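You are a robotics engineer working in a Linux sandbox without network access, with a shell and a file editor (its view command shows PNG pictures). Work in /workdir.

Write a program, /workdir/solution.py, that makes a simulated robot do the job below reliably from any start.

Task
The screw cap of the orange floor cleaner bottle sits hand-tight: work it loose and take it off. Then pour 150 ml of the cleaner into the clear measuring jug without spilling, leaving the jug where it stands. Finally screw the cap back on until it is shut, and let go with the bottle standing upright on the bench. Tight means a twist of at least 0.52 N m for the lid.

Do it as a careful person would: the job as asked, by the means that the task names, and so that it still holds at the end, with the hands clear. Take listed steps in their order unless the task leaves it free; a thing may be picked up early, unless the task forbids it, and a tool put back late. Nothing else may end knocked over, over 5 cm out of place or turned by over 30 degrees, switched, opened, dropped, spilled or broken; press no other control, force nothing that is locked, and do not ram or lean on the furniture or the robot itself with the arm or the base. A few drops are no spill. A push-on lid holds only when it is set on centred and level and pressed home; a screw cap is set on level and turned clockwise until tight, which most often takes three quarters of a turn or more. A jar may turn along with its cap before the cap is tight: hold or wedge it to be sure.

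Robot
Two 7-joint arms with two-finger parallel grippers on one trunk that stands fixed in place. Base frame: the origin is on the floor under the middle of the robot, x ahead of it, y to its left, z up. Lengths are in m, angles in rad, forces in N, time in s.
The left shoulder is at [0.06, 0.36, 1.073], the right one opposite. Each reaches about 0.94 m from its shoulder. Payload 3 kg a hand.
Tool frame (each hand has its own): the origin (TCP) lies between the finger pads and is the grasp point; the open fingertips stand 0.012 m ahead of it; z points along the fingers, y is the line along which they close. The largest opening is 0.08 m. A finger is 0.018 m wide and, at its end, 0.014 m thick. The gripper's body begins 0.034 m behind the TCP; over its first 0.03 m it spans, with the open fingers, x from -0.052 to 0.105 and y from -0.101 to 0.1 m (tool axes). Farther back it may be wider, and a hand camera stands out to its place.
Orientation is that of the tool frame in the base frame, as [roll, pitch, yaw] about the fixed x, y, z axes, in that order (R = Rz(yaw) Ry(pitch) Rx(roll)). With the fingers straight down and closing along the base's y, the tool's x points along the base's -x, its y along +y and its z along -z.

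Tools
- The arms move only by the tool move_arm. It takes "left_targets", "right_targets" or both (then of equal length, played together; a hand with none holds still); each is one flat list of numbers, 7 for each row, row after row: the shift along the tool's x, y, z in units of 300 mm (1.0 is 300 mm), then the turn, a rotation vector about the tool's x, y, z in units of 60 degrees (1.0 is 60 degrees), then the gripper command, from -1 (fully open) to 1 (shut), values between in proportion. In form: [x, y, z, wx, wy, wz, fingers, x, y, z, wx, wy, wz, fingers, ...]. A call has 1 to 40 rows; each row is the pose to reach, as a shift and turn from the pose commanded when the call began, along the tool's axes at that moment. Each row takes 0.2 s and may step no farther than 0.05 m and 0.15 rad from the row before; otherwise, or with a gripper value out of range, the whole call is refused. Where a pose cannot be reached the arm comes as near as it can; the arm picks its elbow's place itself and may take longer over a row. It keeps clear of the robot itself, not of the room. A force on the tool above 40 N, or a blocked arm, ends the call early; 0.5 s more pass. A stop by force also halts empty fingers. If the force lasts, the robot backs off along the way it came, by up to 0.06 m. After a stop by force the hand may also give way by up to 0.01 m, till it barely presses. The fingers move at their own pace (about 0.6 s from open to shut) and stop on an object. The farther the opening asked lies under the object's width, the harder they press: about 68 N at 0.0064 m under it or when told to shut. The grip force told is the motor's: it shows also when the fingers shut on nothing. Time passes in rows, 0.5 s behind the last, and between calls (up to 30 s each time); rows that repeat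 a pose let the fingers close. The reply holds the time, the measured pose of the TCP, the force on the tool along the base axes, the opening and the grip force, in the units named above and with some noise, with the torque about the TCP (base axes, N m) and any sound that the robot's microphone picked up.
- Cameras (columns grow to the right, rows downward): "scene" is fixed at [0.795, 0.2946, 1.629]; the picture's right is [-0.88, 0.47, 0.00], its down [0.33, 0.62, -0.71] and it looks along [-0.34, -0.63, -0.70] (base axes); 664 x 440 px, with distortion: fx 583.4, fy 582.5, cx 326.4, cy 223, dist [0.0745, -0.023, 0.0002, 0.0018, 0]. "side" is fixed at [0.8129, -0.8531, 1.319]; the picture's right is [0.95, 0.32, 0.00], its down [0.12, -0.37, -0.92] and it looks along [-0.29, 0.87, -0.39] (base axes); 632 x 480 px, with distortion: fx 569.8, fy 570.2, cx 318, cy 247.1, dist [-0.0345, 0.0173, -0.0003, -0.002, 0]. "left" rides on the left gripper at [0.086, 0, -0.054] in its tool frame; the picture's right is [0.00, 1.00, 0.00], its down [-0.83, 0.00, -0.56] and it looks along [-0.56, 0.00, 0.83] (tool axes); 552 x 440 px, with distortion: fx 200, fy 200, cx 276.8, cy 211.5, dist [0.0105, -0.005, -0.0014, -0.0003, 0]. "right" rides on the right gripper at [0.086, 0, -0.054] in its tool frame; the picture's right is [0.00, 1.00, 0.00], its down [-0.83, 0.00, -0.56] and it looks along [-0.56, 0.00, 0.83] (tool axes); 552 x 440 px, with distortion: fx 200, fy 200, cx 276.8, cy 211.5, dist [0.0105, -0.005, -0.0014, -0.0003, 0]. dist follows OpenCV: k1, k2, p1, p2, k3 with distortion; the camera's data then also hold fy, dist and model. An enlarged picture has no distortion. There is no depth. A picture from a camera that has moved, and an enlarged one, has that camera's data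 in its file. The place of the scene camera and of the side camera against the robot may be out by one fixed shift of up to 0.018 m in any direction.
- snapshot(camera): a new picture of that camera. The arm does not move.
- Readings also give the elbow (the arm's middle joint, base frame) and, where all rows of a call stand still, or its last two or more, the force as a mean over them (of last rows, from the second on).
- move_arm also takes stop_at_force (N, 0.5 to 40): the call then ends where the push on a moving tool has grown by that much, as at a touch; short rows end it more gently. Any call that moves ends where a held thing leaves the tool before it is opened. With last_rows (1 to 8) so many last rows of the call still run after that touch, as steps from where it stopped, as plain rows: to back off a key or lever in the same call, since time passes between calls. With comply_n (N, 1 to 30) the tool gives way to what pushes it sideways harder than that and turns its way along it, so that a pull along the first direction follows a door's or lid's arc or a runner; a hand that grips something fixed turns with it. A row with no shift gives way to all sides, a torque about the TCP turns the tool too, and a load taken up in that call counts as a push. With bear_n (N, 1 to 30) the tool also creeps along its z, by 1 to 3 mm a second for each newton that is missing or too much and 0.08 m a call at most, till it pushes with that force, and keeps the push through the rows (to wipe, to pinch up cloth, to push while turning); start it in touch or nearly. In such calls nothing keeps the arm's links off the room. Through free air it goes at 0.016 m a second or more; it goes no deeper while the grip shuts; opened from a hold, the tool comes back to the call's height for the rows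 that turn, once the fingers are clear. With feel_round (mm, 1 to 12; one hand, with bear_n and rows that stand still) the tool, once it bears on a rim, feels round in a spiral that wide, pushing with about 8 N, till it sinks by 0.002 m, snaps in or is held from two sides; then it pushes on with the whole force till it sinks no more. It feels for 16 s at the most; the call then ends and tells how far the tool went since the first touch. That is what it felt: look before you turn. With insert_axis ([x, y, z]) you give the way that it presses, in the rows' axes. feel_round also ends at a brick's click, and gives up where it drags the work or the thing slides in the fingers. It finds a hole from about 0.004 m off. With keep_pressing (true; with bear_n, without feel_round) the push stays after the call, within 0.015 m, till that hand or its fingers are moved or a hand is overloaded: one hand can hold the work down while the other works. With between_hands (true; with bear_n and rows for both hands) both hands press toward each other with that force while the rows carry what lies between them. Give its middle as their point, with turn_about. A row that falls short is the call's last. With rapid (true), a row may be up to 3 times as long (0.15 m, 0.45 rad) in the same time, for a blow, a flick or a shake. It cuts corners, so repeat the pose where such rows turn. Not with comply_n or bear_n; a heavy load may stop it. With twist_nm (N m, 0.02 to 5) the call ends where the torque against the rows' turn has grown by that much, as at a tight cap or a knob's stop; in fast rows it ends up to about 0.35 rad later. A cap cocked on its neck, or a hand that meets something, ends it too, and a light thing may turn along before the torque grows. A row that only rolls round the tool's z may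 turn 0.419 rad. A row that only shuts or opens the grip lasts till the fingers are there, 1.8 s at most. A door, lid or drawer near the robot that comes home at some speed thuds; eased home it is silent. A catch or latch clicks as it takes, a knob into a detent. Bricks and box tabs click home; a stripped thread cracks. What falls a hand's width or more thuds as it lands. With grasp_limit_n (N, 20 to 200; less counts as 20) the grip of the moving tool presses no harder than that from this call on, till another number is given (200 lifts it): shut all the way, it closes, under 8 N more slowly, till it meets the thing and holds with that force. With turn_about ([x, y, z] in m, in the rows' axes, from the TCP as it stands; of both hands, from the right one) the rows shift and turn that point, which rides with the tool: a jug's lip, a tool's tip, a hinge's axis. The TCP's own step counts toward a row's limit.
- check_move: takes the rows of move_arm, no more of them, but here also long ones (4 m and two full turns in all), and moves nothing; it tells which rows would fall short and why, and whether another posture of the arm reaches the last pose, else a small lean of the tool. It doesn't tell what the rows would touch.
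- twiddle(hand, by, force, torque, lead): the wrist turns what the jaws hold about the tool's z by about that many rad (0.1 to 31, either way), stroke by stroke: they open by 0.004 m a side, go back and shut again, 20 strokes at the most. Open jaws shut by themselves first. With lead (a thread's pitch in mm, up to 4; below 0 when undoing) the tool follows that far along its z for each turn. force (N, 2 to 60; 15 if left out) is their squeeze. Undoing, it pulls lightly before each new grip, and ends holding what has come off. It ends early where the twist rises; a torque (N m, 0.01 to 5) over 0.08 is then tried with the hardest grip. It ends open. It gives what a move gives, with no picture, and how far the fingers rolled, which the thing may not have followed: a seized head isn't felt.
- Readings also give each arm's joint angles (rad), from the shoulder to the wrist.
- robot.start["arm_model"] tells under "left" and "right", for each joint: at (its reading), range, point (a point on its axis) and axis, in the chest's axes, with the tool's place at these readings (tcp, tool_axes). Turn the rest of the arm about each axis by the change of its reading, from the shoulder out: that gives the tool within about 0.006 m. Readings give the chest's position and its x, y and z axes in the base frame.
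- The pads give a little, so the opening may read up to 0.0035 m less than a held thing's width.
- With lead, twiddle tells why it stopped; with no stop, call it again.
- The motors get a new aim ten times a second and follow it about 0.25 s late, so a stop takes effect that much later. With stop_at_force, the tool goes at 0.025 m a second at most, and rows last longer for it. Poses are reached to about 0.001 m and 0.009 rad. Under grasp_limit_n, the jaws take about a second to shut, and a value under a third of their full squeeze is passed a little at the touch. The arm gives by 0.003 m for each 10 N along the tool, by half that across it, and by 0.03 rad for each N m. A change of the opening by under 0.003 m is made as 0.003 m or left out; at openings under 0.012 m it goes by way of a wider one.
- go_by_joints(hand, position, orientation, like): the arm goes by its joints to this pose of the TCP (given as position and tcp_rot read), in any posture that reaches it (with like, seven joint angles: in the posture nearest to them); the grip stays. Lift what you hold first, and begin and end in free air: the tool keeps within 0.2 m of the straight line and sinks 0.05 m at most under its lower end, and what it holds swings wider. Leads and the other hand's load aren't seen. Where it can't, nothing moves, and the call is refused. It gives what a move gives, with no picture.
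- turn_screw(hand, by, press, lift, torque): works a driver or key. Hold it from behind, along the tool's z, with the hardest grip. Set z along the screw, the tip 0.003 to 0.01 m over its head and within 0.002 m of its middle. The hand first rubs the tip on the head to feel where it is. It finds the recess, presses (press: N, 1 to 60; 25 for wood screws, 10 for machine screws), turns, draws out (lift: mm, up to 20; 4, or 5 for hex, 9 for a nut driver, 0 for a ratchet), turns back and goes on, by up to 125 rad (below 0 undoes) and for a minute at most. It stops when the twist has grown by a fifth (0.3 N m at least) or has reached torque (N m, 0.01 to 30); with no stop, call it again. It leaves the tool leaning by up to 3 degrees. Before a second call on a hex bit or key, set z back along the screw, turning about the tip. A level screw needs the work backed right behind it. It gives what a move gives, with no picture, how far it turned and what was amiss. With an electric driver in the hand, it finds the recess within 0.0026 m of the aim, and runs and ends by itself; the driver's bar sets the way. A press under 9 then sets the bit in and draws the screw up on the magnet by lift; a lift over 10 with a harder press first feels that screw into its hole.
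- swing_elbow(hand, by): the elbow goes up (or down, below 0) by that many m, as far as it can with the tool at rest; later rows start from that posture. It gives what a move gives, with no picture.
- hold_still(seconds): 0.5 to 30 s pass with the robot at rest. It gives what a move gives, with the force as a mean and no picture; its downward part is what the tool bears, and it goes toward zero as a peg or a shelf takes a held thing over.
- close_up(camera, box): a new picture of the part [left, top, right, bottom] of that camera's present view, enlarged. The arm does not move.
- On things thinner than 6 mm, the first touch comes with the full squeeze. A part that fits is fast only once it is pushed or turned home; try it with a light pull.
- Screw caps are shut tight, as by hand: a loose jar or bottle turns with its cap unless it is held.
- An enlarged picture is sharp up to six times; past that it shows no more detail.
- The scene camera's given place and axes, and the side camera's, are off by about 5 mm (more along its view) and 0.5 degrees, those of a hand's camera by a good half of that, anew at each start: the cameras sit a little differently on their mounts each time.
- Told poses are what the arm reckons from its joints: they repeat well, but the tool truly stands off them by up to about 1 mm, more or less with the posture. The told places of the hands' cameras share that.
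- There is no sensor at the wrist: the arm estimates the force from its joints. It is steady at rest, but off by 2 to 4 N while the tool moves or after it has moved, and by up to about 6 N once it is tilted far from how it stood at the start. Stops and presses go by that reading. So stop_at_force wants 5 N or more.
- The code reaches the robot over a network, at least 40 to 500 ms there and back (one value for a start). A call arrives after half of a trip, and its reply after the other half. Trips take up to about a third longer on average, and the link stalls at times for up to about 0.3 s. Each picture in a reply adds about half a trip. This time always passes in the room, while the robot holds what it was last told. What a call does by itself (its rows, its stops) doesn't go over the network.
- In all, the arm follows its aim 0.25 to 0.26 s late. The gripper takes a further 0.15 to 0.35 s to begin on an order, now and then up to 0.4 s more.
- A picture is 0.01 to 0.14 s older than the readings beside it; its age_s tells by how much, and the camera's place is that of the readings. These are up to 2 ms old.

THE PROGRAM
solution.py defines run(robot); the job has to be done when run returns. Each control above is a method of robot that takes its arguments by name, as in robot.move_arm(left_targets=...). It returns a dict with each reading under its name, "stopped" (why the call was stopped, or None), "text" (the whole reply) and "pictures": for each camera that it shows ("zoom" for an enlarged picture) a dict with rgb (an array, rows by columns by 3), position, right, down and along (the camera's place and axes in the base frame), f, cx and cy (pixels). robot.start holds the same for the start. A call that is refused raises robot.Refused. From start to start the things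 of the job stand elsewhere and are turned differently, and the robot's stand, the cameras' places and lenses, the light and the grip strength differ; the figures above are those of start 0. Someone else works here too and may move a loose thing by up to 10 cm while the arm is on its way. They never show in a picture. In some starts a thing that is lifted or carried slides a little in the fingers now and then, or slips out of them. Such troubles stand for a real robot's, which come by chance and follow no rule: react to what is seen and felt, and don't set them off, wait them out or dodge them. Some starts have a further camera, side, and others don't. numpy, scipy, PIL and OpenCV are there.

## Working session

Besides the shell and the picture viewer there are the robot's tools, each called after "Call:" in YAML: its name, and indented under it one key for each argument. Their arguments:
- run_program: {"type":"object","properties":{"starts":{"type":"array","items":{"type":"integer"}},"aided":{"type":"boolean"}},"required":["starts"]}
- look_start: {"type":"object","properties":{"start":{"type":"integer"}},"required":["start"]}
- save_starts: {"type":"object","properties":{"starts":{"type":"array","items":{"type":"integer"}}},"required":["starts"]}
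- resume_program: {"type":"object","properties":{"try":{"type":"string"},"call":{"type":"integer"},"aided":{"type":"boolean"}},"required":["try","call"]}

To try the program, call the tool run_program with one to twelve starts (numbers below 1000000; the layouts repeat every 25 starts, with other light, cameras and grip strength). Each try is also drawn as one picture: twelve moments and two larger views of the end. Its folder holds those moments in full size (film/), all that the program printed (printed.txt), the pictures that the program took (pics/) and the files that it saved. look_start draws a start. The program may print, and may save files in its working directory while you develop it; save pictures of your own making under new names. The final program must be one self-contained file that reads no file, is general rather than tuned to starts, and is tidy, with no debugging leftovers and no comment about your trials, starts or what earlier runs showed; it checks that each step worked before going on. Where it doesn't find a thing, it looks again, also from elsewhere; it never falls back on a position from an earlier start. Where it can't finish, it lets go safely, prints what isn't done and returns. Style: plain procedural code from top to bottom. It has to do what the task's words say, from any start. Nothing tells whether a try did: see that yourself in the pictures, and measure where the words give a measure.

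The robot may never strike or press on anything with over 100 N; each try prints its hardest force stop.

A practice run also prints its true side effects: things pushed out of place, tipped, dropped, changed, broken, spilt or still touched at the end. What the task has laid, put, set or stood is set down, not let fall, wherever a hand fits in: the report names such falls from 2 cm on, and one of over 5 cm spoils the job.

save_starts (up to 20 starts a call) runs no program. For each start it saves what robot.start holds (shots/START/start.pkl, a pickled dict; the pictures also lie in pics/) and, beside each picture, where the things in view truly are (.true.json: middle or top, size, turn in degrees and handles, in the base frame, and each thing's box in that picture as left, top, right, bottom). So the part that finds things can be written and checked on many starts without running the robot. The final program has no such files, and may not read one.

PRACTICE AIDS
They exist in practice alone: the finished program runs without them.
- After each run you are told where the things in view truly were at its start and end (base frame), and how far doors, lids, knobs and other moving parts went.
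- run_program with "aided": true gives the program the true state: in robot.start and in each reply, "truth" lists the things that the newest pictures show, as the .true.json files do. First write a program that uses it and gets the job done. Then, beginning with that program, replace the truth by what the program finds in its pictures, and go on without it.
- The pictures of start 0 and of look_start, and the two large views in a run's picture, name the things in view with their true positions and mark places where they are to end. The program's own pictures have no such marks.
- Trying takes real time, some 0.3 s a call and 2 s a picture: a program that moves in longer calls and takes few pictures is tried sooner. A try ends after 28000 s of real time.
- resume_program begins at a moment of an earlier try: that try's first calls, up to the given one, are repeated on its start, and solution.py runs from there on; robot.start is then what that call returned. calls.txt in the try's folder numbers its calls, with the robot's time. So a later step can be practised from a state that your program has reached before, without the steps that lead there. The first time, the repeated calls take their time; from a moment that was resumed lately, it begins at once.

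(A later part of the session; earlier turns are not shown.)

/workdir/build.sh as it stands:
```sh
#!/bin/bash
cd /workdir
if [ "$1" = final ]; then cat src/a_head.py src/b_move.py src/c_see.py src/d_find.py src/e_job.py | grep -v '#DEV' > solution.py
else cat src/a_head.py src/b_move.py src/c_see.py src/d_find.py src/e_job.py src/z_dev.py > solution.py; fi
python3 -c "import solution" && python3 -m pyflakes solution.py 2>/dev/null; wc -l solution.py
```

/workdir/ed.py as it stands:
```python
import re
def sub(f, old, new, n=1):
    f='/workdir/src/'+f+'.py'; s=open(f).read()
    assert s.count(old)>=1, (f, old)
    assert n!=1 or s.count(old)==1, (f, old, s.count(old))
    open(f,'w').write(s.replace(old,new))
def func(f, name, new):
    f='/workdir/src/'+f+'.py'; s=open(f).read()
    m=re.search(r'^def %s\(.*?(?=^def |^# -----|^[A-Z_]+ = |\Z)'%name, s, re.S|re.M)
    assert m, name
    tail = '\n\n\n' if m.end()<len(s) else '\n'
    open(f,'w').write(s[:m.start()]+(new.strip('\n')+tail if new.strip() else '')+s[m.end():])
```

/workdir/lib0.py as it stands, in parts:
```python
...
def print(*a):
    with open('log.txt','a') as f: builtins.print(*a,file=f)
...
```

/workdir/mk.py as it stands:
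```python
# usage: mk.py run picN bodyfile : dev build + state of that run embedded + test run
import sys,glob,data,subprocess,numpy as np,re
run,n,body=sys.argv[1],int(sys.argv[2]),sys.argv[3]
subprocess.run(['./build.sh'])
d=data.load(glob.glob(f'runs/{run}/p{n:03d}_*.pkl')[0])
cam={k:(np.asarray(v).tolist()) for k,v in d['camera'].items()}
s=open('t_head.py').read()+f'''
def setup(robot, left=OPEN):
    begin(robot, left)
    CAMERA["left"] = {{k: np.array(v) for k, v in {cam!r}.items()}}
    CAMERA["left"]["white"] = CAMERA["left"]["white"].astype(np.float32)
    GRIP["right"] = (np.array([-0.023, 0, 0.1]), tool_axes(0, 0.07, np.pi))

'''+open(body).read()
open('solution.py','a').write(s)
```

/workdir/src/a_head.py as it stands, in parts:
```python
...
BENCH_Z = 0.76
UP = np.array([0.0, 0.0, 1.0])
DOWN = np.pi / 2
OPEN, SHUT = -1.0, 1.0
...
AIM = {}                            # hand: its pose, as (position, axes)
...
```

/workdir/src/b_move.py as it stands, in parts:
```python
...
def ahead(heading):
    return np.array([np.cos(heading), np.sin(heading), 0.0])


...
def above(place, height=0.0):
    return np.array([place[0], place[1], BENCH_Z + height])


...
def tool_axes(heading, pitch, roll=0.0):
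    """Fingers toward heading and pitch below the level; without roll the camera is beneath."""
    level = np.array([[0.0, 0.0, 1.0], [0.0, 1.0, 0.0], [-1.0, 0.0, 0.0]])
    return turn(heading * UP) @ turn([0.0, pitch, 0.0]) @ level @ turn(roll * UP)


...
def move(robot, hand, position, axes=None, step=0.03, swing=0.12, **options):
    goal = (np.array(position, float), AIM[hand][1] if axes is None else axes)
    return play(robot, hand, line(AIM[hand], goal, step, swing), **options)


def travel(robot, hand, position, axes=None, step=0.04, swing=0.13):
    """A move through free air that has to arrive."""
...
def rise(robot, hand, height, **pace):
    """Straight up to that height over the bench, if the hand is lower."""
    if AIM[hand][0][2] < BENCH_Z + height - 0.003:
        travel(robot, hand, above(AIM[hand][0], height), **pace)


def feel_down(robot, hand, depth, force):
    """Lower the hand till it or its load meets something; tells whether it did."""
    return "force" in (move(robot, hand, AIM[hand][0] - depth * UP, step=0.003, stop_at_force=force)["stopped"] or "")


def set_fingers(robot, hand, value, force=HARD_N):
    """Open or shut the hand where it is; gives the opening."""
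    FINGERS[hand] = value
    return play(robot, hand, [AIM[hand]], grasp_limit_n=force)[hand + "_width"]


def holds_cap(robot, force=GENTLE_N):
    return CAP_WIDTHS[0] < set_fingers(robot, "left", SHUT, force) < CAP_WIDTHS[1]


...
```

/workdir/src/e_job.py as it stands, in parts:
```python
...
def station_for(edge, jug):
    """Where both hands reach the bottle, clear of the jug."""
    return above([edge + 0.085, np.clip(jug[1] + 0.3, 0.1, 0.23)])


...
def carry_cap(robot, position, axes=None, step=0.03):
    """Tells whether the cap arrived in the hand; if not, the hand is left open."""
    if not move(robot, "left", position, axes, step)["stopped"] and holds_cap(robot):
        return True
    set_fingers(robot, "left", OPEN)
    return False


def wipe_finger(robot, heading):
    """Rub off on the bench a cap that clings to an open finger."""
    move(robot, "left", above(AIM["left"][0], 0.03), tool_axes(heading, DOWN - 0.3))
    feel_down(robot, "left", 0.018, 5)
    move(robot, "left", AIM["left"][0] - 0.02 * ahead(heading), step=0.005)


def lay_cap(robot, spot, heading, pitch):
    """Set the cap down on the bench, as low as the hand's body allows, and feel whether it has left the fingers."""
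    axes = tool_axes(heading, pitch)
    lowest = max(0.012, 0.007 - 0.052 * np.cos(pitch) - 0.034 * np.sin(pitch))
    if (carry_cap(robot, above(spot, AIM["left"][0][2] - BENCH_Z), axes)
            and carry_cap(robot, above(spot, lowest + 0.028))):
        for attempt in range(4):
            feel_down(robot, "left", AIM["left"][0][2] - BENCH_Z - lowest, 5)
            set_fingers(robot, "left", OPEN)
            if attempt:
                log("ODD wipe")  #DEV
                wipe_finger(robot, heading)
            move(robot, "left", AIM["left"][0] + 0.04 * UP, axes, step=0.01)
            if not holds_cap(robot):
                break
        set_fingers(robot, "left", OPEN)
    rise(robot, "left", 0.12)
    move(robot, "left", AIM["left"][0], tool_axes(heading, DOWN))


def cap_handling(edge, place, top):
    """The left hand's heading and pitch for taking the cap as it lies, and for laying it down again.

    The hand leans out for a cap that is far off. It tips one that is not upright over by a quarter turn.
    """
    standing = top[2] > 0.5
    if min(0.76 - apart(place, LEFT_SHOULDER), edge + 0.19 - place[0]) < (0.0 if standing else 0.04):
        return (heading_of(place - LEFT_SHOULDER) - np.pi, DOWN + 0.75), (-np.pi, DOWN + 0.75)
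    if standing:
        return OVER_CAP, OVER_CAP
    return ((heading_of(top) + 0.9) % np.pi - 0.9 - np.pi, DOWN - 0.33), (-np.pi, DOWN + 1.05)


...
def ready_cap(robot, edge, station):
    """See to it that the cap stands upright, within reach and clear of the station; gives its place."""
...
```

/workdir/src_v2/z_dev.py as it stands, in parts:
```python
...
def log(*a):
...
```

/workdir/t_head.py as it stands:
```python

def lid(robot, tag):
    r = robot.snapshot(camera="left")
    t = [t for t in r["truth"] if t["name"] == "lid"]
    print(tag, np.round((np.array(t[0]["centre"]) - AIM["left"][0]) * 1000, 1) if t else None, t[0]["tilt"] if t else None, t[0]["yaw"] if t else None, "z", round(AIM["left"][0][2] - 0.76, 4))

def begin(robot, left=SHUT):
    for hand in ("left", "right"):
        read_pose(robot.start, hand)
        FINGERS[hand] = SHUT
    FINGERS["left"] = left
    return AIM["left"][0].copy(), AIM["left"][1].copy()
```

```bash
cd /workdir && grep -E "^#|left the|heard" runs/028_start5/log.txt | cut -c1-200; echo; sed -n 1,75p runs/028_start5/log.txt | grep -v "^#" | cut -c1-150
```

```text
# 1 cap? [0.716, 0.348, 0.76] 0.6114
# 2 cap [0.7143, 0.3541, 0.76] 0.9734 OFF [0.3, -0.9, 0.0] yaw -14 tilt 0.0/180 lying [0.7146, 0.359, 0.76] 1.4978 0.6173 180
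# 2 hollow 0.48590001463890076
# 2 ODD tidy [0.7143, 0.3541, 0.76] [-0.0, -0.0, -1.0]
# 3 cap [0.7149, 0.3546, 0.76] 1.0 OFF [0.9, -0.4, 0.0] yaw -19 tilt 0.0/180 lying [0.7171, 0.3549, 0.76] 0.1561 0.5853 180
# 3 hollow 0.6764000058174133
# 4 cap [0.7145, 0.3546, 0.76] 0.99 OFF [0.5, -0.4, 0.0] yaw -10 tilt 0.0/180 lying [0.7192, 0.3569, 0.76] 1.1073 0.623 180
# 4 hollow 0.656000018119812
# 5 cap? [0.772, 0.292, 0.76] 0.9708
# 6 cap [0.7675, 0.2968, 0.76] 0.9734 OFF [-0.5, -1.2, 0.0] yaw -21 tilt 0.0/180 lying [0.7679, 0.302, 0.76] 1.4893 0.6308 180
# 6 hollow 0.4749000072479248
# 6 ODD tidy [0.7675, 0.2968, 0.76] [-0.0, -0.0, -1.0]
# 7 cap [0.7681, 0.2972, 0.76] 1.0 OFF [0.1, -0.8, 0.0] yaw -1 tilt 0.0/180 lying [0.7712, 0.2975, 0.76] 0.12 0.5857 180
# 7 hollow 0.511900007724762
# 8 cap [0.7699, 0.2973, 0.76] 0.8944 OFF [1.9, -0.7, 0.0] yaw -38 tilt 0.0/180 lying [0.7728, 0.2958, 0.76] -1.0073 0.6218 180
# 8 hollow 0.8330000042915344
# 9 cap? [0.772, 0.3, 0.76] 0.9755
# 10 cap [0.7688, 0.3065, 0.76] 0.9903 OFF [-0.2, -0.5, 0.0] yaw -47 tilt 0.0/180 lying [0.7692, 0.3111, 0.76] 1.4925 0.6231 180
# 10 hollow 0.4876999855041504
# 10 ODD tidy [0.7688, 0.3065, 0.76] [-0.0, -0.0, -1.0]
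# 11 cap [0.7697, 0.3072, 0.76] 0.9946 OFF [0.7, 0.2, 0.0] yaw -76 tilt 0.0/180 lying [0.7721, 0.3073, 0.76] 0.1112 0.5854 180
# 11 hollow 0.7493000030517578
# 12 cap [0.7694, 0.3071, 0.76] 0.951 OFF [0.4, 0.1, 0.0] yaw -47 tilt 0.0/180 lying [0.7742, 0.3055, 0.76] -1.0053 0.6222 180
# 12 hollow 0.6965000033378601
# 13 cap? [0.772, 0.284, 0.76] 0.9798
# 14 cap [0.7702, 0.2896, 0.76] 0.9919 OFF [0.2, -0.4, 0.0] yaw -48 tilt 0.0/180 lying [0.7704, 0.2943, 0.76] 1.523 0.6235 180
# 14 hollow 0.5001999735832214
# 14 ODD tidy [0.7702, 0.2896, 0.76] [-0.0, -0.0, -1.0]
# 15 cap [0.773, 0.29, 0.76] 0.9119 OFF [3.0, -0.0, 0.0] yaw -61 tilt 0.0/180 lying [0.7787, 0.2886, 0.76] -1.0417 0.5893 180
# 15 hollow 0.8378999829292297
# 16 cap [0.7703, 0.2903, 0.76] 0.9782 OFF [0.3, 0.3, 0.0] yaw -41 tilt 0.0/180 lying [0.7748, 0.2887, 0.76] -1.0101 0.6185 180
# 16 hollow 0.6930000185966492
# 17 cap? [0.772, 0.292, 0.76] 0.9914
# 18 cap [0.7709, 0.2985, 0.76] 0.9918 OFF [-0.1, -0.5, 0.0] yaw -76 tilt 0.0/180 lying [0.7712, 0.3029, 0.76] 1.524 0.6237 180
# 18 hollow 0.5162000060081482
# 18 ODD tidy [0.7709, 0.2985, 0.76] [-0.0, -0.0, -1.0]
# 19 cap [0.7718, 0.2989, 0.76] 1.0 OFF [0.8, -0.1, 0.0] yaw -87 tilt 0.0/180 lying [0.7793, 0.2978, 0.76] -1.0287 0.5917 180
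# 19 hollow 0.718500018119812
# 20 cap [0.7713, 0.2989, 0.76] 0.9777 OFF [0.3, -0.1, 0.0] yaw -62 tilt 0.0/180 lying [0.7764, 0.2974, 0.76] -1.0162 0.6316 180
# 20 hollow 0.6658999919891357
# 21 cap? [0.768, 0.284, 0.76] 0.9702
# 22 cap [0.7672, 0.2914, 0.76] 0.9912 OFF [0.2, -0.6, 0.0] yaw -57 tilt 0.0/180 lying [0.7674, 0.2962, 0.76] 1.5116 0.6296 180
# 22 hollow 0.513700008392334
# 22 ODD tidy [0.7672, 0.2914, 0.76] [-0.0, -0.0, -1.0]
# 23 cap [0.768, 0.2921, 0.76] 0.9646 OFF [1.0, 0.1, 0.0] yaw -51 tilt 0.0/180 lying [0.7756, 0.2906, 0.76] -1.0637 0.5939 180
# 23 hollow 0.6406999826431274
# 24 cap [0.7671, 0.2919, 0.76] 0.969 OFF [0.1, -0.1, 0.0] yaw -56 tilt 0.0/180 lying [0.7725, 0.2902, 0.76] -1.0367 0.6344 180
# 24 hollow 0.6184999942779541
L t=603 p=[0.7383, 0.2948, 0.8603] F=[0.2, 0.4, -1.4] Tz=0.07 w=0.0302 q=[-0.7, 0.8, 0.8, 1.9, -2.5, 0.4, -1.1] stopped in row 15 (left hand): the held thing left the tool; the commanded pose is now t
# 25 cap? [0.808, 0.292, 0.76] 0.944
# 26 cap [0.8094, 0.2843, 0.76] 0.4686 OFF [5.4, -8.7, -8.0] yaw -70 tilt 0.0/90 lying [0.8033, 0.2936, 0.76] -0.0983 0.9998 90
# 26 ODD tidy [0.8033, 0.2936, 0.76] [0.9952, -0.0982, 0.0]
# 27 cap [0.8029, 0.2922, 0.76] 0.2947 OFF [-1.1, -0.8, -8.0] yaw 86 tilt 0.0/90 lying [0.8031, 0.292, 0.76] -0.0519 0.8818 90
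# 28 cap [0.8064, 0.2922, 0.76] 0.3778 OFF [2.4, -0.8, -8.0] yaw 90 tilt 0.0/90 lying [0.8022, 0.2923, 0.76] -0.0551 1.0 90
L t=645 p=[0.7447, 0.2947, 0.8603] F=[0.7, 0.0, -0.7] Tz=0.17 w=0.0248 q=[-0.5, 0.7, 0.5, 1.8, -2.1, 0.2, -1.4] stopped in row 4 (left hand): the held thing left the tool; the commanded pose is now th
# 29 cap? [0.844, 0.288, 0.76] 1.0
# 30 cap [0.8436, 0.2904, 0.76] 0.9431 OFF [-1.4, -0.6, 0.0] yaw 82 tilt 0.0/0 lying [0.8436, 0.2902, 0.76] 0.5471 0.4183 0
# 30 hollow 1.0525000095367432
# 30 ODD tidy [0.8436, 0.2904, 0.76] [0.0, 0.0, 1.0]
# 31 cap [0.8432, 0.2902, 0.76] 0.943 OFF [-1.8, -0.8, 0.0] yaw 83 tilt 0.0/0 lying [0.8435, 0.2902, 0.76] 0.5596 0.4433 0
# 31 hollow 1.0615999698638916
# 32 cap [0.8433, 0.2905, 0.76] 1.0 OFF [-1.7, -0.5, 0.0] yaw 82 tilt 0.0/0 lying [0.8434, 0.2889, 0.76] -1.5037 0.3929 0
# 32 hollow 1.1267999410629272
# 33 cap? [0.736, 0.3, 0.76] 0.8943
# 34 cap [0.7374, 0.2951, 0.76] 1.0 OFF [-0.6, 0.1, 0.0] yaw 79 tilt 0.0/0 lying [0.7357, 0.3006, 0.76] -1.2564 0.6554 0
# 34 hollow 1.1548999547958374

L t=264 p=[0.7896, 0.0209, 0.9609] F=[0.4, 0.8, -0.7] Tz=-0.07 w=0.0799 q=[-0.2, 0.9, 0.7, 1.4, 0.7, 0.7, -1.7] 
R t=264 p=[0.7366, -0.2824, 1.0793] F=[0.5, 0.6, -3.8] Tz=-0.30 w=0.0565 q=[0.3, 0.3, 0.0, 2.0, -1.9, 1.2, -0.8] 
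L t=265 p=[0.789, 0.021, 1.0698] F=[0.5, 1.4, 0.7] Tz=-0.01 w=0.0799 q=[-0.2, 0.8, 0.7, 1.3, 0.7, 0.8, -1.6] 
L t=269 p=[0.7347, 0.35, 1.0902] F=[1.7, 1.5, 0.5] Tz=-0.03 w=0.0799 q=[-0.2, 0.4, 0.3, 1.5, -0.1, 1.3, -1.4] 
L t=271 p=[0.7351, 0.3485, 1.0694] F=[2.5, 1.8, 2.4] Tz=-0.05 w=0.0799 q=[-0.2, 0.4, 0.3, 1.5, -0.1, 1.2, -1.4] 
L t=272 p=[0.7346, 0.3477, 1.0699] F=[1.0, 2.1, 0.8] Tz=-0.02 w=0.0799 q=[-0.2, 0.4, 0.3, 1.5, -0.1, 1.2, -1.4] 
L t=274 p=[0.7167, 0.3488, 0.8491] F=[2.6, 4.7, 2.1] Tz=0.02 w=0.0799 q=[-0.2, 0.6, 0.2, 1.8, -0.2, 0.7, -1.4] 
L t=277 p=[0.7161, 0.3475, 1.0707] F=[1.3, 2.3, -0.6] Tz=-0.09 w=0.0799 q=[-0.2, 0.3, 0.3, 1.6, -0.1, 1.2, -1.4] 
L t=278 p=[0.7353, 0.3534, 1.0699] F=[1.1, 1.8, 1.2] Tz=-0.01 w=0.0799 q=[-0.2, 0.4, 0.3, 1.5, -0.1, 1.2, -1.4] 
L t=283 p=[0.735, 0.3542, 1.0696] F=[1.1, 1.3, 0.1] Tz=-0.12 w=0.0799 q=[-0.4, 0.4, 0.5, 1.5, -0.2, 1.2, -3.0] 
L t=285 p=[0.7388, 0.3544, 0.8452] F=[4.1, 3.3, 1.1] Tz=0.02 w=0.0799 q=[-0.3, 0.9, 0.4, 1.3, -0.3, 1.3, -3.0] 
L t=287 p=[0.7271, 0.3547, 0.8152] F=[2.3, 2.5, 3.4] Tz=0.06 w=0.0799 q=[-0.3, 0.9, 0.4, 1.3, -0.3, 1.3, -3.0] 
L t=290 p=[0.7149, 0.3541, 0.779] F=[2.3, 2.1, 3.5] Tz=-0.10 w=0.0799 q=[-0.3, 1.0, 0.4, 1.4, -0.3, 1.2, -3.0] 
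L t=293 p=[0.715, 0.3543, 0.7788] F=[2.2, 1.1, 3.5] Tz=-0.11 w=0.0389 q=[-0.3, 1.0, 0.4, 1.4, -0.3, 1.2, -3.0] 
L t=296 p=[0.7145, 0.355, 0.8602] F=[0.3, 2.5, 0.5] Tz=-0.13 w=0.0389 q=[-0.3, 0.8, 0.4, 1.4, -0.3, 1.3, -3.0] 
L t=296 p=[0.7145, 0.355, 0.8601] F=[0.3, 2.5, 0.6] Tz=-0.15 w=0.0389 q=[-0.3, 0.8, 0.4, 1.4, -0.3, 1.3, -3.0] 
L t=301 p=[0.7351, 0.2951, 0.8604] F=[-2.0, 1.6, -2.9] Tz=-0.01 w=0.0389 q=[-0.7, 0.8, 0.8, 2.0, -2.7, 0.6, -0.9] 
L t=302 p=[0.7351, 0.2952, 0.8602] F=[-2.2, 1.3, -2.9] Tz=0.00 w=0.0389 q=[-0.7, 0.8, 0.8, 2.0, -2.7, 0.6, -0.9] 
L t=303 p=[0.7351, 0.2951, 0.8235] F=[0.9, 0.3, -2.0] Tz=0.14 w=0.0389 q=[-0.7, 0.9, 0.8, 1.9, -2.8, 0.6, -0.9] 
L t=304 p=[0.735, 0.2952, 0.8234] F=[0.1, -0.2, -2.9] Tz=0.17 w=0.0389 q=[-0.7, 0.9, 0.8, 1.9, -2.8, 0.6, -0.9] 
L t=308 p=[0.7352, 0.295, 0.7956] F=[-1.2, 1.5, -1.1] Tz=-0.25 w=0.0389 q=[-0.7, 1.0, 0.8, 1.9, -2.9, 0.6, -0.9] 
L t=310 p=[0.7353, 0.2948, 0.7955] F=[-1.2, 1.5, -1.0] Tz=-0.25 w=0.0799 q=[-0.7, 1.0, 0.8, 1.9, -2.9, 0.6, -0.9] 
L t=312 p=[0.7347, 0.2953, 0.8349] F=[-1.7, 1.2, -2.0] Tz=-0.19 w=0.0799 q=[-0.7, 0.9, 0.8, 2.0, -2.8, 0.6, -0.9] 
L t=317 p=[0.735, 0.2948, 0.8344] F=[-0.9, 2.1, -2.9] Tz=-0.21 w=0.0000 q=[-0.7, 0.9, 0.8, 2.0, -2.8, 0.6, -0.9] 
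L t=318 p=[0.7348, 0.2947, 0.8346] F=[-0.9, 2.2, -2.9] Tz=-0.20 w=0.0799 q=[-0.7, 0.9, 0.8, 2.0, -2.8, 0.6, -0.9] 
L t=320 p=[0.7342, 0.2953, 0.8797] F=[-0.1, 1.7, -2.2] Tz=-0.03 w=0.0799 q=[-0.8, 0.8, 0.9, 2.0, -2.7, 0.5, -0.9] 
L t=323 p=[0.7341, 0.2949, 0.8801] F=[1.8, 3.0, 1.3] Tz=-0.02 w=0.0799 q=[-0.6, 0.8, 0.9, 1.7, -0.7, 1.0, -2.6] 
L t=325 p=[0.7343, 0.2953, 1.0701] F=[2.0, 3.3, 1.6] Tz=-0.18 w=0.0799 q=[-0.7, 0.6, 1.0, 1.5, -0.5, 1.3, -2.7] 
L t=330 p=[0.7356, 0.35, 1.0906] F=[1.4, 1.9, 0.8] Tz=-0.05 w=0.0799 q=[-0.6, 0.5, 0.8, 1.5, -0.3, 1.3, -1.3] 
L t=332 p=[0.7353, 0.2921, 1.0697] F=[-0.6, 3.2, 2.1] Tz=-0.07 w=0.0799 q=[-0.5, 0.5, 0.7, 1.5, -0.4, 1.3, -1.2] 
L t=333 p=[0.7353, 0.2918, 1.0695] F=[-0.2, 3.5, 2.1] Tz=-0.04 w=0.0799 q=[-0.5, 0.5, 0.7, 1.5, -0.4, 1.3, -1.2] 
L t=335 p=[0.7719, 0.2914, 0.8501] F=[2.3, 1.2, 3.3] Tz=-0.09 w=0.0799 q=[-0.4, 0.9, 0.6, 1.5, -0.6, 1.0, -1.1] 
L t=338 p=[0.7713, 0.2913, 1.0699] F=[1.3, 1.3, 1.8] Tz=0.05 w=0.0799 q=[-0.4, 0.7, 0.7, 1.3, -0.4, 1.4, -1.2] 
L t=339 p=[0.7349, 0.2973, 1.0688] F=[1.9, 1.9, 2.2] Tz=0.00 w=0.0799 q=[-0.5, 0.5, 0.7, 1.5, -0.4, 1.3, -1.2] 
L t=344 p=[0.7354, 0.2971, 1.0703] F=[2.0, 0.6, 1.6] Tz=-0.04 w=0.0799 q=[-0.7, 0.6, 1.0, 1.5, -0.6, 1.3, -2.7] 
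L t=347 p=[0.7913, 0.2955, 0.8457] F=[1.6, 5.1, 2.7] Tz=-0.01 w=0.0799 q=[-0.1, 1.3, 0.7, 0.6, -0.6, 1.7, -2.9] 
L t=348 p=[0.7816, 0.2976, 0.8158] F=[3.0, 3.1, 3.2] Tz=0.10 w=0.0799 q=[-0.2, 1.3, 0.7, 0.8, -0.6, 1.6, -2.9] 
L t=351 p=[0.7698, 0.2975, 0.7778] F=[1.5, 6.3, 2.5] Tz=0.21 w=0.0799 q=[-0.3, 1.3, 0.8, 0.9, -0.7, 1.5, -2.8] 
L t=354 p=[0.7696, 0.297, 0.7776] F=[1.0, 3.5, 2.3] Tz=0.05 w=0.0389 q=[-0.3, 1.3, 0.7, 0.9, -0.7, 1.5, -2.8] 
L t=357 p=[0.77, 0.2972, 0.8604] F=[-0.1, 4.1, 1.3] Tz=0.00 w=0.0389 q=[-0.3, 1.2, 0.8, 1.0, -0.6, 1.6, -2.8] 
L t=358 p=[0.77, 0.2974, 0.8602] F=[-0.1, 4.0, 1.2] Tz=-0.01 w=0.0389 q=[-0.3, 1.2, 0.8, 1.0, -0.6, 1.6, -2.8] 
L t=362 p=[0.7348, 0.2948, 0.8598] F=[-1.3, 1.5, -2.7] Tz=-0.15 w=0.0389 q=[-0.6, 0.8, 0.7, 2.0, -2.8, 0.5, -0.8] 
L t=363 p=[0.7349, 0.2949, 0.86] F=[-1.2, 1.4, -2.6] Tz=-0.13 w=0.0389 q=[-0.6, 0.8, 0.7, 2.0, -2.8, 0.5, -0.8] 
L t=364 p=[0.735, 0.295, 0.8237] F=[-1.3, -0.3, -2.1] Tz=0.05 w=0.0389 q=[-0.6, 0.8, 0.7, 1.9, -2.8, 0.6, -0.8] 
L t=365 p=[0.7349, 0.2953, 0.8234] F=[-0.8, 0.2, -2.4] Tz=0.05 w=0.0389 q=[-0.6, 0.8, 0.7, 1.9, -2.8, 0.6, -0.8] 
L t=368 p=[0.7355, 0.2956, 0.7961] F=[-3.0, 0.5, -1.4] Tz=-0.13 w=0.0389 q=[-0.8, 1.0, 0.8, 1.9, -2.9, 0.7, -0.9] 
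L t=370 p=[0.7352, 0.2953, 0.7958] F=[-2.8, 1.3, -1.4] Tz=-0.04 w=0.0796 q=[-0.8, 1.0, 0.8, 1.9, -2.9, 0.7, -0.9] 
L t=372 p=[0.7353, 0.2953, 0.8351] F=[-1.4, 1.2, -3.0] Tz=-0.12 w=0.0796 q=[-0.8, 0.9, 0.9, 2.0, -2.8, 0.6, -0.9] 
L t=377 p=[0.7358, 0.2956, 0.8351] F=[-0.9, 1.4, -2.6] Tz=0.02 w=0.0000 q=[-0.8, 0.9, 0.9, 2.0, -2.8, 0.6, -1.0] 
L t=379 p=[0.7357, 0.2954, 0.8354] F=[-1.0, 1.5, -2.7] Tz=0.00 w=0.0799 q=[-0.8, 0.9, 0.9, 2.0, -2.8, 0.6, -1.0] 
L t=380 p=[0.7351, 0.2951, 0.8794] F=[0.8, 1.3, -2.8] Tz=-0.08 w=0.0799 q=[-0.8, 0.8, 0.9, 2.0, -2.7, 0.6, -1.0] 
L t=383 p=[0.7343, 0.2954, 0.8802] F=[1.2, 4.4, 2.0] Tz=-0.21 w=0.0799 q=[-0.6, 0.9, 0.9, 1.6, -0.8, 1.0, -2.6] 
L t=385 p=[0.7348, 0.2953, 1.0699] F=[2.0, 2.8, 0.3] Tz=-0.04 w=0.0799 q=[-0.7, 0.7, 1.1, 1.5, -0.6, 1.3, -2.7] 
L t=390 p=[0.7348, 0.3499, 1.0899] F=[0.7, 1.4, -0.1] Tz=0.00 w=0.0799 q=[-0.6, 0.5, 0.8, 1.5, -0.4, 1.3, -1.3] 
L t=392 p=[0.7347, 0.3003, 1.0697] F=[1.6, 2.7, 1.2] Tz=-0.05 w=0.0799 q=[-0.6, 0.5, 0.8, 1.5, -0.4, 1.3, -1.2] 
L t=393 p=[0.7355, 0.2999, 1.0702] F=[1.3, 3.0, 0.4] Tz=0.06 w=0.0799 q=[-0.6, 0.5, 0.8, 1.5, -0.4, 1.3, -1.2] 
L t=395 p=[0.7719, 0.2997, 0.8488] F=[1.4, 1.7, 2.2] Tz=-0.04 w=0.0799 q=[-0.4, 0.9, 0.6, 1.5, -0.6, 1.0, -1.1] 
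```

```bash
cd /workdir && cat > b1.py <<'E'
def truth(robot):
    return [t for t in robot.snapshot(camera="left")["truth"] if t["name"] == "lid"][0]

def run(robot):
    setup(robot)
    edge, spot = 0.65, above([0.72, 0.295])
    travel(robot, "left", above(spot, 0.12), tool_axes(-1.5, DOWN))
    travel(robot, "left", above(spot, 0.12), tool_axes(-np.pi, DOWN))
    for lean in (1.05, 1.2, 1.35):
        travel(robot, "left", above(spot - [0, 0.08, 0], 0.07), tool_axes(-np.pi, DOWN + lean))
        feel_down(robot, "left", 0.055, 5)
        print("lean", lean, "touch at", AIM["left"][0][2] - 0.76, "box", 0.052 * np.sin(lean) - 0.034 * np.cos(lean))
        rise(robot, "left", 0.07)
    rise(robot, "left", 0.12)
    move(robot, "left", AIM["left"][0], tool_axes(-np.pi, DOWN))
    for pre, lean, height, shift in ((0.37, 1.05, 0.02, 0.004),) * 5:
        t = truth(robot); c = above(t["centre"]); print("cap", t["centre"], t["tilt"], t["yaw"])
        if t["tilt"] < 20: break
        axes = tool_axes(-np.pi, DOWN - pre)
        goal = above(c, height) + shift * ahead(0.0)
        travel(robot, "left", goal - 0.06 * axes[:, 2], axes)
        move(robot, "left", goal, step=0.008, stop_at_force=8)
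        holds_cap(robot); lid(robot, "held")
        carry_cap(robot, above(c, 0.07))
        carry_cap(robot, above(spot, 0.06), tool_axes(-np.pi, DOWN + lean)); lid(robot, "leaned")
        feel_down(robot, "left", 0.04, 5); lid(robot, "down")
        set_fingers(robot, "left", OPEN); lid(robot, "open")
        rise(robot, "left", 0.12)
        move(robot, "left", AIM["left"][0], tool_axes(-np.pi, DOWN))
E
python3 mk.py 018_start5 84 b1.py; sed -n 209,216p runs/028_start5/calls.txt
```

```text
1202 solution.py
209 265.3 s move_arm
210 269.4 s move_arm
211 269.5 s close_up
212 270.8 s move_arm
213 271.6 s move_arm
214 274.1 s move_arm
215 274.3 s close_up
216 276.9 s move_arm
```

Call:
resume_program:
  try: "028_start5"
  call: 214
  aided: true

```text
start 5: the program ran to its end; ended at 366 s after 46 calls; force stops 0; side effects: floor cleaner is still touched; picture: runs/029_start5/film.png
truly, at the start (base frame, m): floor cleaner bottle middle [0.724, -0.037, 0.884], turned 110.0 degrees; measuring jug middle [0.835, -0.227, 0.832], turned -5.0 degrees; lid middle [0.724, -0.037, 0.999], turned 110.0 degrees
truly, at the end (base frame, m): floor cleaner bottle middle [0.762, -0.306, 1.103], turned 137.0 degrees; measuring jug middle [0.835, -0.227, 0.832], turned -5.0 degrees; lid middle [0.698, 0.294, 0.772], turned 9.0 degrees; returned shampoo bottle middle [0.965, 0.385, 0.85], turned -90.0 degrees; returned shampoo flip lid middle [0.965, 0.385, 0.945], turned to -0.0 degrees (shut 0.0, open 150.0); hand scanner middle [1.04, 0.14, 0.844], turned 90.0 degrees; scanner trigger middle [1.042, 0.14, 0.866], slid to -0.0 (shut 0.0, open 0.005); shampoo bottle middle [1.06, -0.372, 0.855], turned 5.0 degrees; ticket printer middle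 [1.099, 0.505, 0.802], turned -90.0 degrees; pink shampoo flip lid middle [1.155, -0.371, 0.945], turned to -0.0 degrees (shut 0.0, open 150.0)
truly, parts that move: scanner trigger slides from 0 (shut) to 5 (open) mm: -0 at the start, -0 to -0 on the way, -0 at the end; returned shampoo flip lid turns from 0 (shut) to 150 (open) degrees: -0 at the start, -0 to -0 on the way, -0 at the end; pink shampoo flip lid turns from 0 (shut) to 150 (open) degrees: 0 at the start, 0 to 0 on the way, 0 at the end; pink shampoo flip lid turns from 0 (shut) to 150 (open) degrees: -0 at the start, -0 to -0 on the way, -0 at the end; pink shampoo flip lid turns from 0 (shut) to 150 (open) degrees: -0 at the start, -0 to -0 on the way, -0 at the end
lean 1.05 touch at 0.014499999999999957 box 0.028188592102570163
lean 1.2 touch at 0.031200000000000006 box 0.036145868818088865
lean 1.35 touch at 0.040200000000000014 box 0.043291387245822856
cap [0.714, 0.355, 0.772] 180 -169.0
held [-4.9 -0.2 -7.2] 180 -169.0 z 0.0192
leaned [ 8.1  0.2 -6.4] 99 -180.0 z 0.0604
down [ 7.6  0.3 -6.6] 98 -179.0 z 0.0316
open [  3.4  -4.7 -11.4] 90 91.0 z 0.0314
cap [0.724, 0.29, 0.78] 90 91.0
held [-4.7  0.   0. ] 89 86.0 z 0.02
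leaned [ 0.4 -0.2 -4.7] 15 11.0 z 0.0597
down [ 0.7  0.4 -5. ] 15 11.0 z 0.033
open [-21.9  -0.1 -21. ] 0 9.0 z 0.033
cap [0.698, 0.294, 0.772] 0 9.0
```

```bash
cd /workdir && cut -c1-190 runs/029_start5/log.txt | sed -n 3,40p
```

```text
L t=276 p=[0.7198, 0.2944, 0.8804] F=[-0.3, 4.4, 0.5] Tz=-0.13 w=0.0799 q=[-0.1, 0.6, 0.2, 1.8, -0.2, 0.8, -1.3] 
L t=280 p=[0.7208, 0.2955, 0.8802] F=[0.8, 1.8, 1.4] Tz=-0.21 w=0.0799 q=[-0.4, 0.7, 0.5, 1.7, -0.4, 0.9, -2.8] 
L t=284 p=[0.72, 0.2144, 0.8288] F=[-0.6, 2.3, -0.4] Tz=-0.25 w=0.0799 q=[-0.4, 0.7, 0.6, 2.0, -2.7, 0.6, -0.7] 
L t=290 p=[0.7194, 0.2147, 0.7745] F=[-0.5, 0.9, -1.4] Tz=-0.11 w=0.0799 q=[-0.3, 0.9, 0.6, 1.9, -2.7, 0.7, -0.6] 
L t=291 p=[0.7185, 0.215, 0.8293] F=[-0.9, 0.6, -2.6] Tz=-0.17 w=0.0799 q=[-0.4, 0.7, 0.6, 2.0, -2.7, 0.6, -0.7] 
L t=292 p=[0.7211, 0.2143, 0.8306] F=[-0.9, 0.4, -4.4] Tz=0.06 w=0.0799 q=[-0.4, 0.7, 0.6, 2.0, -2.8, 0.8, -0.6] 
L t=297 p=[0.7211, 0.2138, 0.7912] F=[-0.7, 1.0, -2.1] Tz=-0.07 w=0.0799 q=[-0.3, 0.8, 0.5, 2.0, -2.9, 0.9, -0.5] stopped in row 20 (left hand): the force on the tool changed by as much as w
L t=298 p=[0.7205, 0.2151, 0.83] F=[-0.7, 1.3, -4.2] Tz=-0.10 w=0.0799 q=[-0.3, 0.7, 0.5, 2.0, -2.8, 0.8, -0.5] 
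L t=299 p=[0.7195, 0.2151, 0.8303] F=[-1.2, 1.3, -2.6] Tz=-0.14 w=0.0799 q=[-0.0, 0.7, 0.3, 2.1, -2.9, 1.0, -0.3] 
L t=303 p=[0.7197, 0.2151, 0.8002] F=[0.6, 0.8, -2.2] Tz=0.16 w=0.0799 q=[0.1, 0.7, 0.2, 2.0, -2.9, 1.0, -0.3] stopped in row 17 (left hand): the force on the tool changed by as much as was 
L t=304 p=[0.7194, 0.2149, 0.8292] F=[-1.3, 0.3, -3.5] Tz=-0.01 w=0.0799 q=[0.0, 0.7, 0.2, 2.1, -2.8, 1.0, -0.3] 
L t=306 p=[0.7198, 0.2155, 0.8805] F=[-1.1, 0.0, -4.9] Tz=0.07 w=0.0799 q=[0.0, 0.5, 0.2, 2.1, -2.8, 0.9, -0.3] 
L t=310 p=[0.7203, 0.2146, 0.881] F=[2.6, 2.4, 0.7] Tz=-0.01 w=0.0799 q=[-0.3, 0.7, 0.6, 1.7, -0.4, 0.9, -2.7] 
L t=312 p=[0.7391, 0.3552, 0.8362] F=[1.2, 2.3, 3.4] Tz=-0.16 w=0.0799 q=[-0.3, 1.0, 0.5, 1.2, -0.4, 1.4, -3.0] 
L t=316 p=[0.7186, 0.3554, 0.7797] F=[3.3, 2.9, 2.3] Tz=0.11 w=0.0799 q=[-0.3, 1.0, 0.5, 1.3, -0.4, 1.3, -2.9] 
L t=319 p=[0.7189, 0.3552, 0.7792] F=[3.3, 2.9, 2.3] Tz=0.11 w=0.0389 q=[-0.3, 1.0, 0.5, 1.3, -0.4, 1.3, -2.9] 
L t=320 p=[0.7137, 0.3553, 0.8299] F=[1.6, 2.7, 1.4] Tz=0.02 w=0.0389 q=[-0.3, 0.9, 0.5, 1.4, -0.4, 1.3, -2.9] 
L t=321 p=[0.7138, 0.3549, 0.8298] F=[1.7, 2.4, 1.5] Tz=-0.01 w=0.0389 q=[-0.3, 0.9, 0.5, 1.4, -0.4, 1.3, -2.9] 
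L t=326 p=[0.7198, 0.2947, 0.8203] F=[-1.1, 1.7, -1.4] Tz=-0.08 w=0.0382 q=[-0.7, 0.8, 0.8, 2.0, -2.8, 0.6, -0.8] 
L t=327 p=[0.7199, 0.2948, 0.8204] F=[-1.1, 1.8, -1.5] Tz=-0.10 w=0.0382 q=[-0.7, 0.8, 0.8, 2.0, -2.8, 0.6, -0.8] 
L t=331 p=[0.7204, 0.2947, 0.7916] F=[-0.8, 1.9, -2.1] Tz=0.01 w=0.0382 q=[-0.8, 1.0, 0.8, 2.0, -2.9, 0.7, -0.9] 
L t=333 p=[0.7206, 0.2947, 0.7914] F=[-0.9, 1.9, -2.1] Tz=-0.01 w=0.0796 q=[-0.8, 1.0, 0.8, 2.0, -2.9, 0.7, -0.9] 
L t=335 p=[0.7202, 0.2946, 0.8799] F=[-0.7, 1.8, -3.1] Tz=-0.10 w=0.0796 q=[-0.8, 0.8, 0.9, 2.0, -2.7, 0.6, -0.9] 
L t=338 p=[0.7197, 0.2942, 0.8798] F=[1.9, 1.7, 2.9] Tz=-0.01 w=0.0796 q=[-0.7, 0.9, 0.9, 1.7, -0.8, 1.0, -2.6] 
L t=340 p=[0.7501, 0.2901, 0.8362] F=[0.9, 3.7, 3.4] Tz=0.09 w=0.0796 q=[-0.4, 1.2, 0.8, 1.1, -0.7, 1.5, -2.8] 
L t=344 p=[0.728, 0.2902, 0.7803] F=[1.1, 3.8, 0.8] Tz=0.05 w=0.0796 q=[-0.4, 1.2, 0.8, 1.2, -0.7, 1.4, -2.7] 
L t=347 p=[0.7287, 0.29, 0.78] F=[1.7, 4.3, 1.1] Tz=0.06 w=0.0389 q=[-0.4, 1.2, 0.8, 1.2, -0.7, 1.4, -2.7] 
L t=348 p=[0.7238, 0.2903, 0.8307] F=[2.3, 3.3, 1.2] Tz=0.07 w=0.0389 q=[-0.4, 1.1, 0.8, 1.3, -0.7, 1.5, -2.7] 
L t=349 p=[0.7238, 0.2899, 0.8304] F=[2.4, 3.7, 0.5] Tz=0.07 w=0.0389 q=[-0.4, 1.1, 0.8, 1.3, -0.7, 1.5, -2.7] 
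L t=353 p=[0.7204, 0.295, 0.8196] F=[0.8, 1.9, -3.1] Tz=-0.07 w=0.0389 q=[-0.7, 0.9, 0.8, 2.0, -2.8, 0.6, -0.8] 
L t=354 p=[0.7206, 0.2952, 0.8197] F=[0.7, 2.0, -3.2] Tz=-0.06 w=0.0389 q=[-0.7, 0.9, 0.8, 2.0, -2.8, 0.6, -0.8] 
L t=358 p=[0.7203, 0.2946, 0.793] F=[-0.7, 1.0, 0.5] Tz=0.00 w=0.0389 q=[-0.8, 1.0, 0.9, 2.0, -2.9, 0.7, -1.0] 
L t=360 p=[0.7199, 0.2941, 0.793] F=[-0.6, 1.3, -0.9] Tz=0.05 w=0.0796 q=[-0.8, 1.0, 0.9, 2.0, -2.9, 0.7, -1.0] 
L t=362 p=[0.72, 0.2947, 0.8799] F=[0.3, 2.0, -3.1] Tz=-0.20 w=0.0796 q=[-0.9, 0.8, 1.0, 2.1, -2.7, 0.6, -1.0] 
L t=365 p=[0.7201, 0.2947, 0.8802] F=[2.0, 2.5, 0.8] Tz=-0.17 w=0.0796 q=[-0.7, 0.9, 1.0, 1.7, -0.8, 1.0, -2.6] 
```

View /workdir/runs/029_start5/film.png

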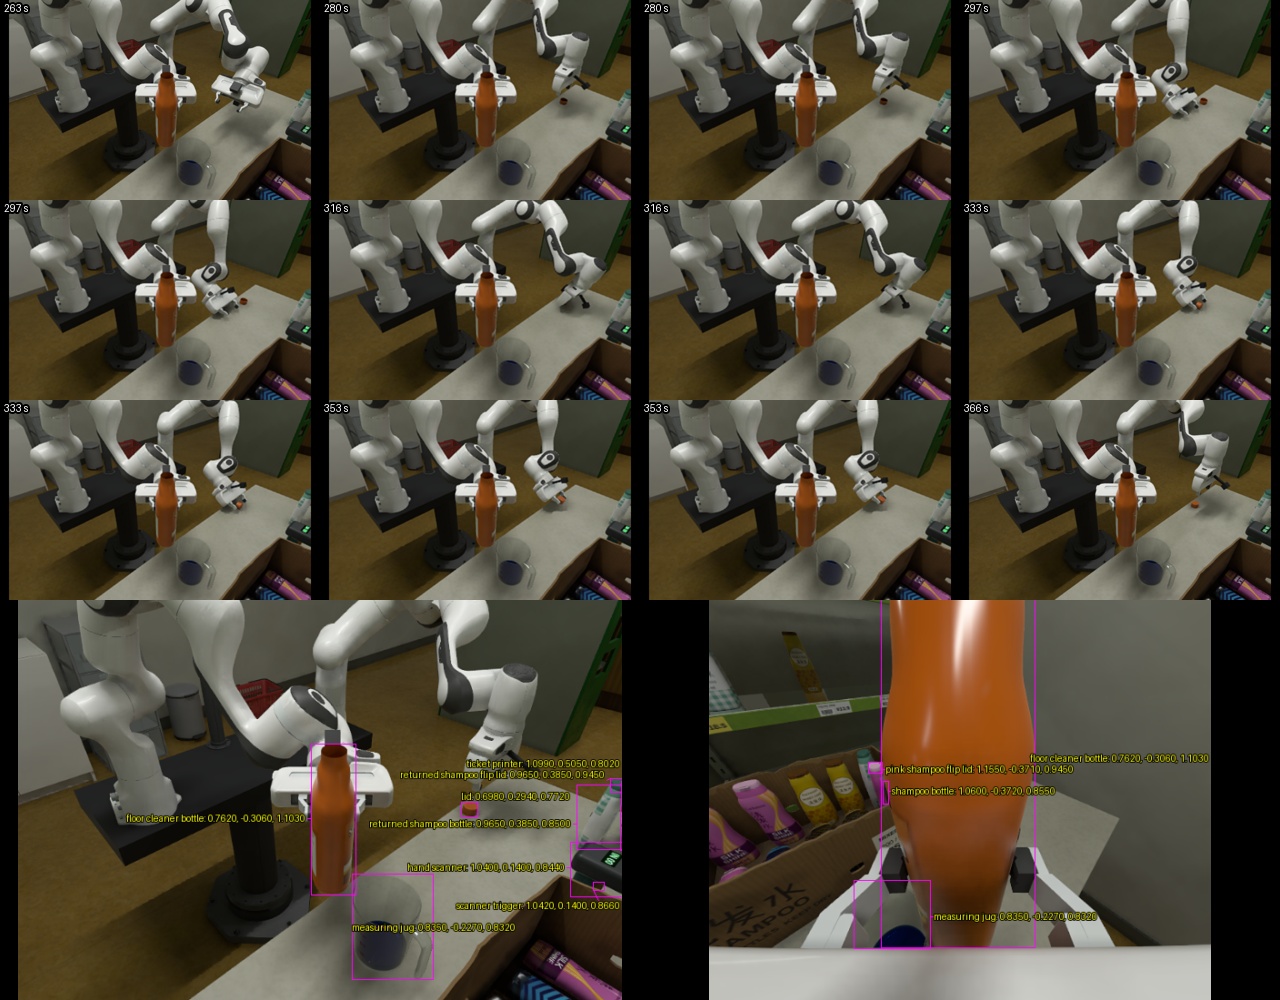

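```bash
cd /workdir && cat > e9.py <<'E'
from ed import *
J='e_job'
func(J,'lay_cap','''
def lay_cap(robot, spot, heading, pitch):
    """Set the cap down on the bench, and feel whether it has left the fingers."""
    axes = tool_axes(heading, pitch)
    if carry_cap(robot, above(spot, AIM["left"][0][2] - BENCH_Z), axes) and carry_cap(robot, above(spot, 0.042)):
        for attempt in range(4):
            feel_down(robot, "left", AIM["left"][0][2] - BENCH_Z - 0.012, 5)
            set_fingers(robot, "left", OPEN)
            if attempt:
                log("ODD wipe")  #DEV
                wipe_finger(robot, heading)
            move(robot, "left", AIM["left"][0] + 0.04 * UP, axes, step=0.01)
            if not holds_cap(robot):
                break
        set_fingers(robot, "left", OPEN)
    rise(robot, "left", 0.12)
    move(robot, "left", AIM["left"][0], tool_axes(heading, DOWN))
''')
sub(J,'''DOWN + 0.75), (-np.pi, DOWN + 0.75)''','''DOWN + 0.75), (-2.7, DOWN + 0.75)''')
sub(J,'''DOWN - 0.33), (-np.pi, DOWN + 1.05)''','''DOWN - 0.37), (-2.7, DOWN + 1.05)''')
E
python3 e9.py; cat > b1.py <<'E'
def run(robot):
    setup(robot)
    edge, jug = 0.65, above([0.82, -0.227])
    print(ready_cap(robot, edge, station_for(edge, jug)))
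E
python3 mk.py 018_start5 84 b1.py
```

```text
1200 solution.py
```

Call:
resume_program:
  try: "018_start5"
  call: 208
  aided: true

```text
start 5: the program ran to its end; ended at 392 s after 65 calls; force stops 0; side effects: floor cleaner is still touched; picture: runs/030_start5/film.png
truly, at the start (base frame, m): floor cleaner bottle middle [0.724, -0.037, 0.884], turned 110.0 degrees; measuring jug middle [0.835, -0.227, 0.832], turned -5.0 degrees; lid middle [0.724, -0.037, 0.999], turned 110.0 degrees
truly, at the end (base frame, m): floor cleaner bottle middle [0.762, -0.306, 1.103], turned 137.0 degrees; measuring jug middle [0.835, -0.227, 0.832], turned -5.0 degrees; lid middle [0.733, 0.291, 0.772], turned 33.0 degrees; returned shampoo bottle middle [0.965, 0.385, 0.85], turned -90.0 degrees; returned shampoo flip lid middle [0.965, 0.385, 0.945], turned to -0.0 degrees (shut 0.0, open 150.0); hand scanner middle [1.04, 0.14, 0.844], turned 90.0 degrees; scanner trigger middle [1.042, 0.14, 0.866], slid to -0.0 (shut 0.0, open 0.005); shampoo bottle middle [1.06, -0.372, 0.855], turned 5.0 degrees; ticket printer middle [1.099, 0.505, 0.802], turned -90.0 degrees; pink shampoo flip lid middle [1.155, -0.371, 0.945], turned to -0.0 degrees (shut 0.0, open 150.0)
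truly, parts that move: scanner trigger slides from 0 (shut) to 5 (open) mm: -0 at the start, -0 to -0 on the way, -0 at the end; returned shampoo flip lid turns from 0 (shut) to 150 (open) degrees: -0 at the start, -0 to -0 on the way, -0 at the end; pink shampoo flip lid turns from 0 (shut) to 150 (open) degrees: 0 at the start, 0 to 0 on the way, 0 at the end; pink shampoo flip lid turns from 0 (shut) to 150 (open) degrees: -0 at the start, -0 to -0 on the way, -0 at the end; pink shampoo flip lid turns from 0 (shut) to 150 (open) degrees: -0 at the start, -0 to -0 on the way, -0 at the end; print key slides from 0 (shut) to 2 (open) mm: -0 at the start, -0 to -0 on the way, -0 at the end
[0.73334574 0.2916184  0.76      ]
```

```bash
cd /workdir && grep -E "ODD|left the|heard|stopped" runs/030_start5/log.txt | cut -c1-170; grep -E "^L" runs/030_start5/log.txt | grep -E "0\.7[789][0-9]*\] F" | cut -c1-130
```

```text
# 2 ODD tidy [0.7142, 0.3543, 0.76] [-0.0, -0.0, -1.0]
L t=307 p=[0.7361, 0.2948, 0.783] F=[0.2, 1.8, 1.1] Tz=-0.09 w=0.0389 q=[0.6, 0.8, -0.5, 1.8, -2.1, 0.5, -0.3] stopped in row 11 (left hand): the force on the tool change
# 6 ODD tidy [0.7391, 0.2913, 0.76] [0.8948, 0.4465, 0.0]
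L t=366 p=[0.7359, 0.2944, 0.7816] F=[-0.7, 1.9, -0.2] Tz=-0.26 w=0.0385 q=[0.8, 1.0, -0.7, 1.8, -2.1, 0.3, -0.1] stopped in row 13 (left hand): the force on the tool cha
L t=290 p=[0.7145, 0.3544, 0.7771] F=[3.0, 2.2, 3.7] Tz=-0.04 w=0.0799 q=[-0.3, 1.0, 0.4, 1.3, -0.3, 1.3, -3.0] 
L t=293 p=[0.7155, 0.3546, 0.7775] F=[3.2, 2.4, 3.4] Tz=0.04 w=0.0389 q=[-0.3, 1.0, 0.4, 1.3, -0.3, 1.3, -3.0] 
L t=307 p=[0.7361, 0.2948, 0.783] F=[0.2, 1.8, 1.1] Tz=-0.09 w=0.0389 q=[0.6, 0.8, -0.5, 1.8, -2.1, 0.5, -0.3] stopped in row 11 (
L t=309 p=[0.7361, 0.2948, 0.7829] F=[-0.7, 2.5, -0.3] Tz=-0.23 w=0.0799 q=[0.6, 0.8, -0.5, 1.8, -2.1, 0.5, -0.3] 
L t=348 p=[0.7405, 0.2912, 0.7778] F=[2.4, 2.0, 3.3] Tz=0.04 w=0.0799 q=[-0.2, 1.0, 0.4, 1.2, -0.1, 1.2, -2.6] 
L t=351 p=[0.7405, 0.291, 0.7772] F=[1.7, 3.7, 2.9] Tz=0.07 w=0.0385 q=[-0.2, 1.0, 0.4, 1.2, -0.1, 1.2, -2.6] 
L t=366 p=[0.7359, 0.2944, 0.7816] F=[-0.7, 1.9, -0.2] Tz=-0.26 w=0.0385 q=[0.8, 1.0, -0.7, 1.8, -2.1, 0.3, -0.1] stopped in row 1
L t=367 p=[0.7351, 0.2946, 0.7815] F=[-2.1, 1.7, 0.2] Tz=-0.25 w=0.0799 q=[0.8, 1.0, -0.7, 1.8, -2.1, 0.3, -0.1] 
```

```bash
cd /workdir && ./build.sh
```

```text
1200 solution.py
```

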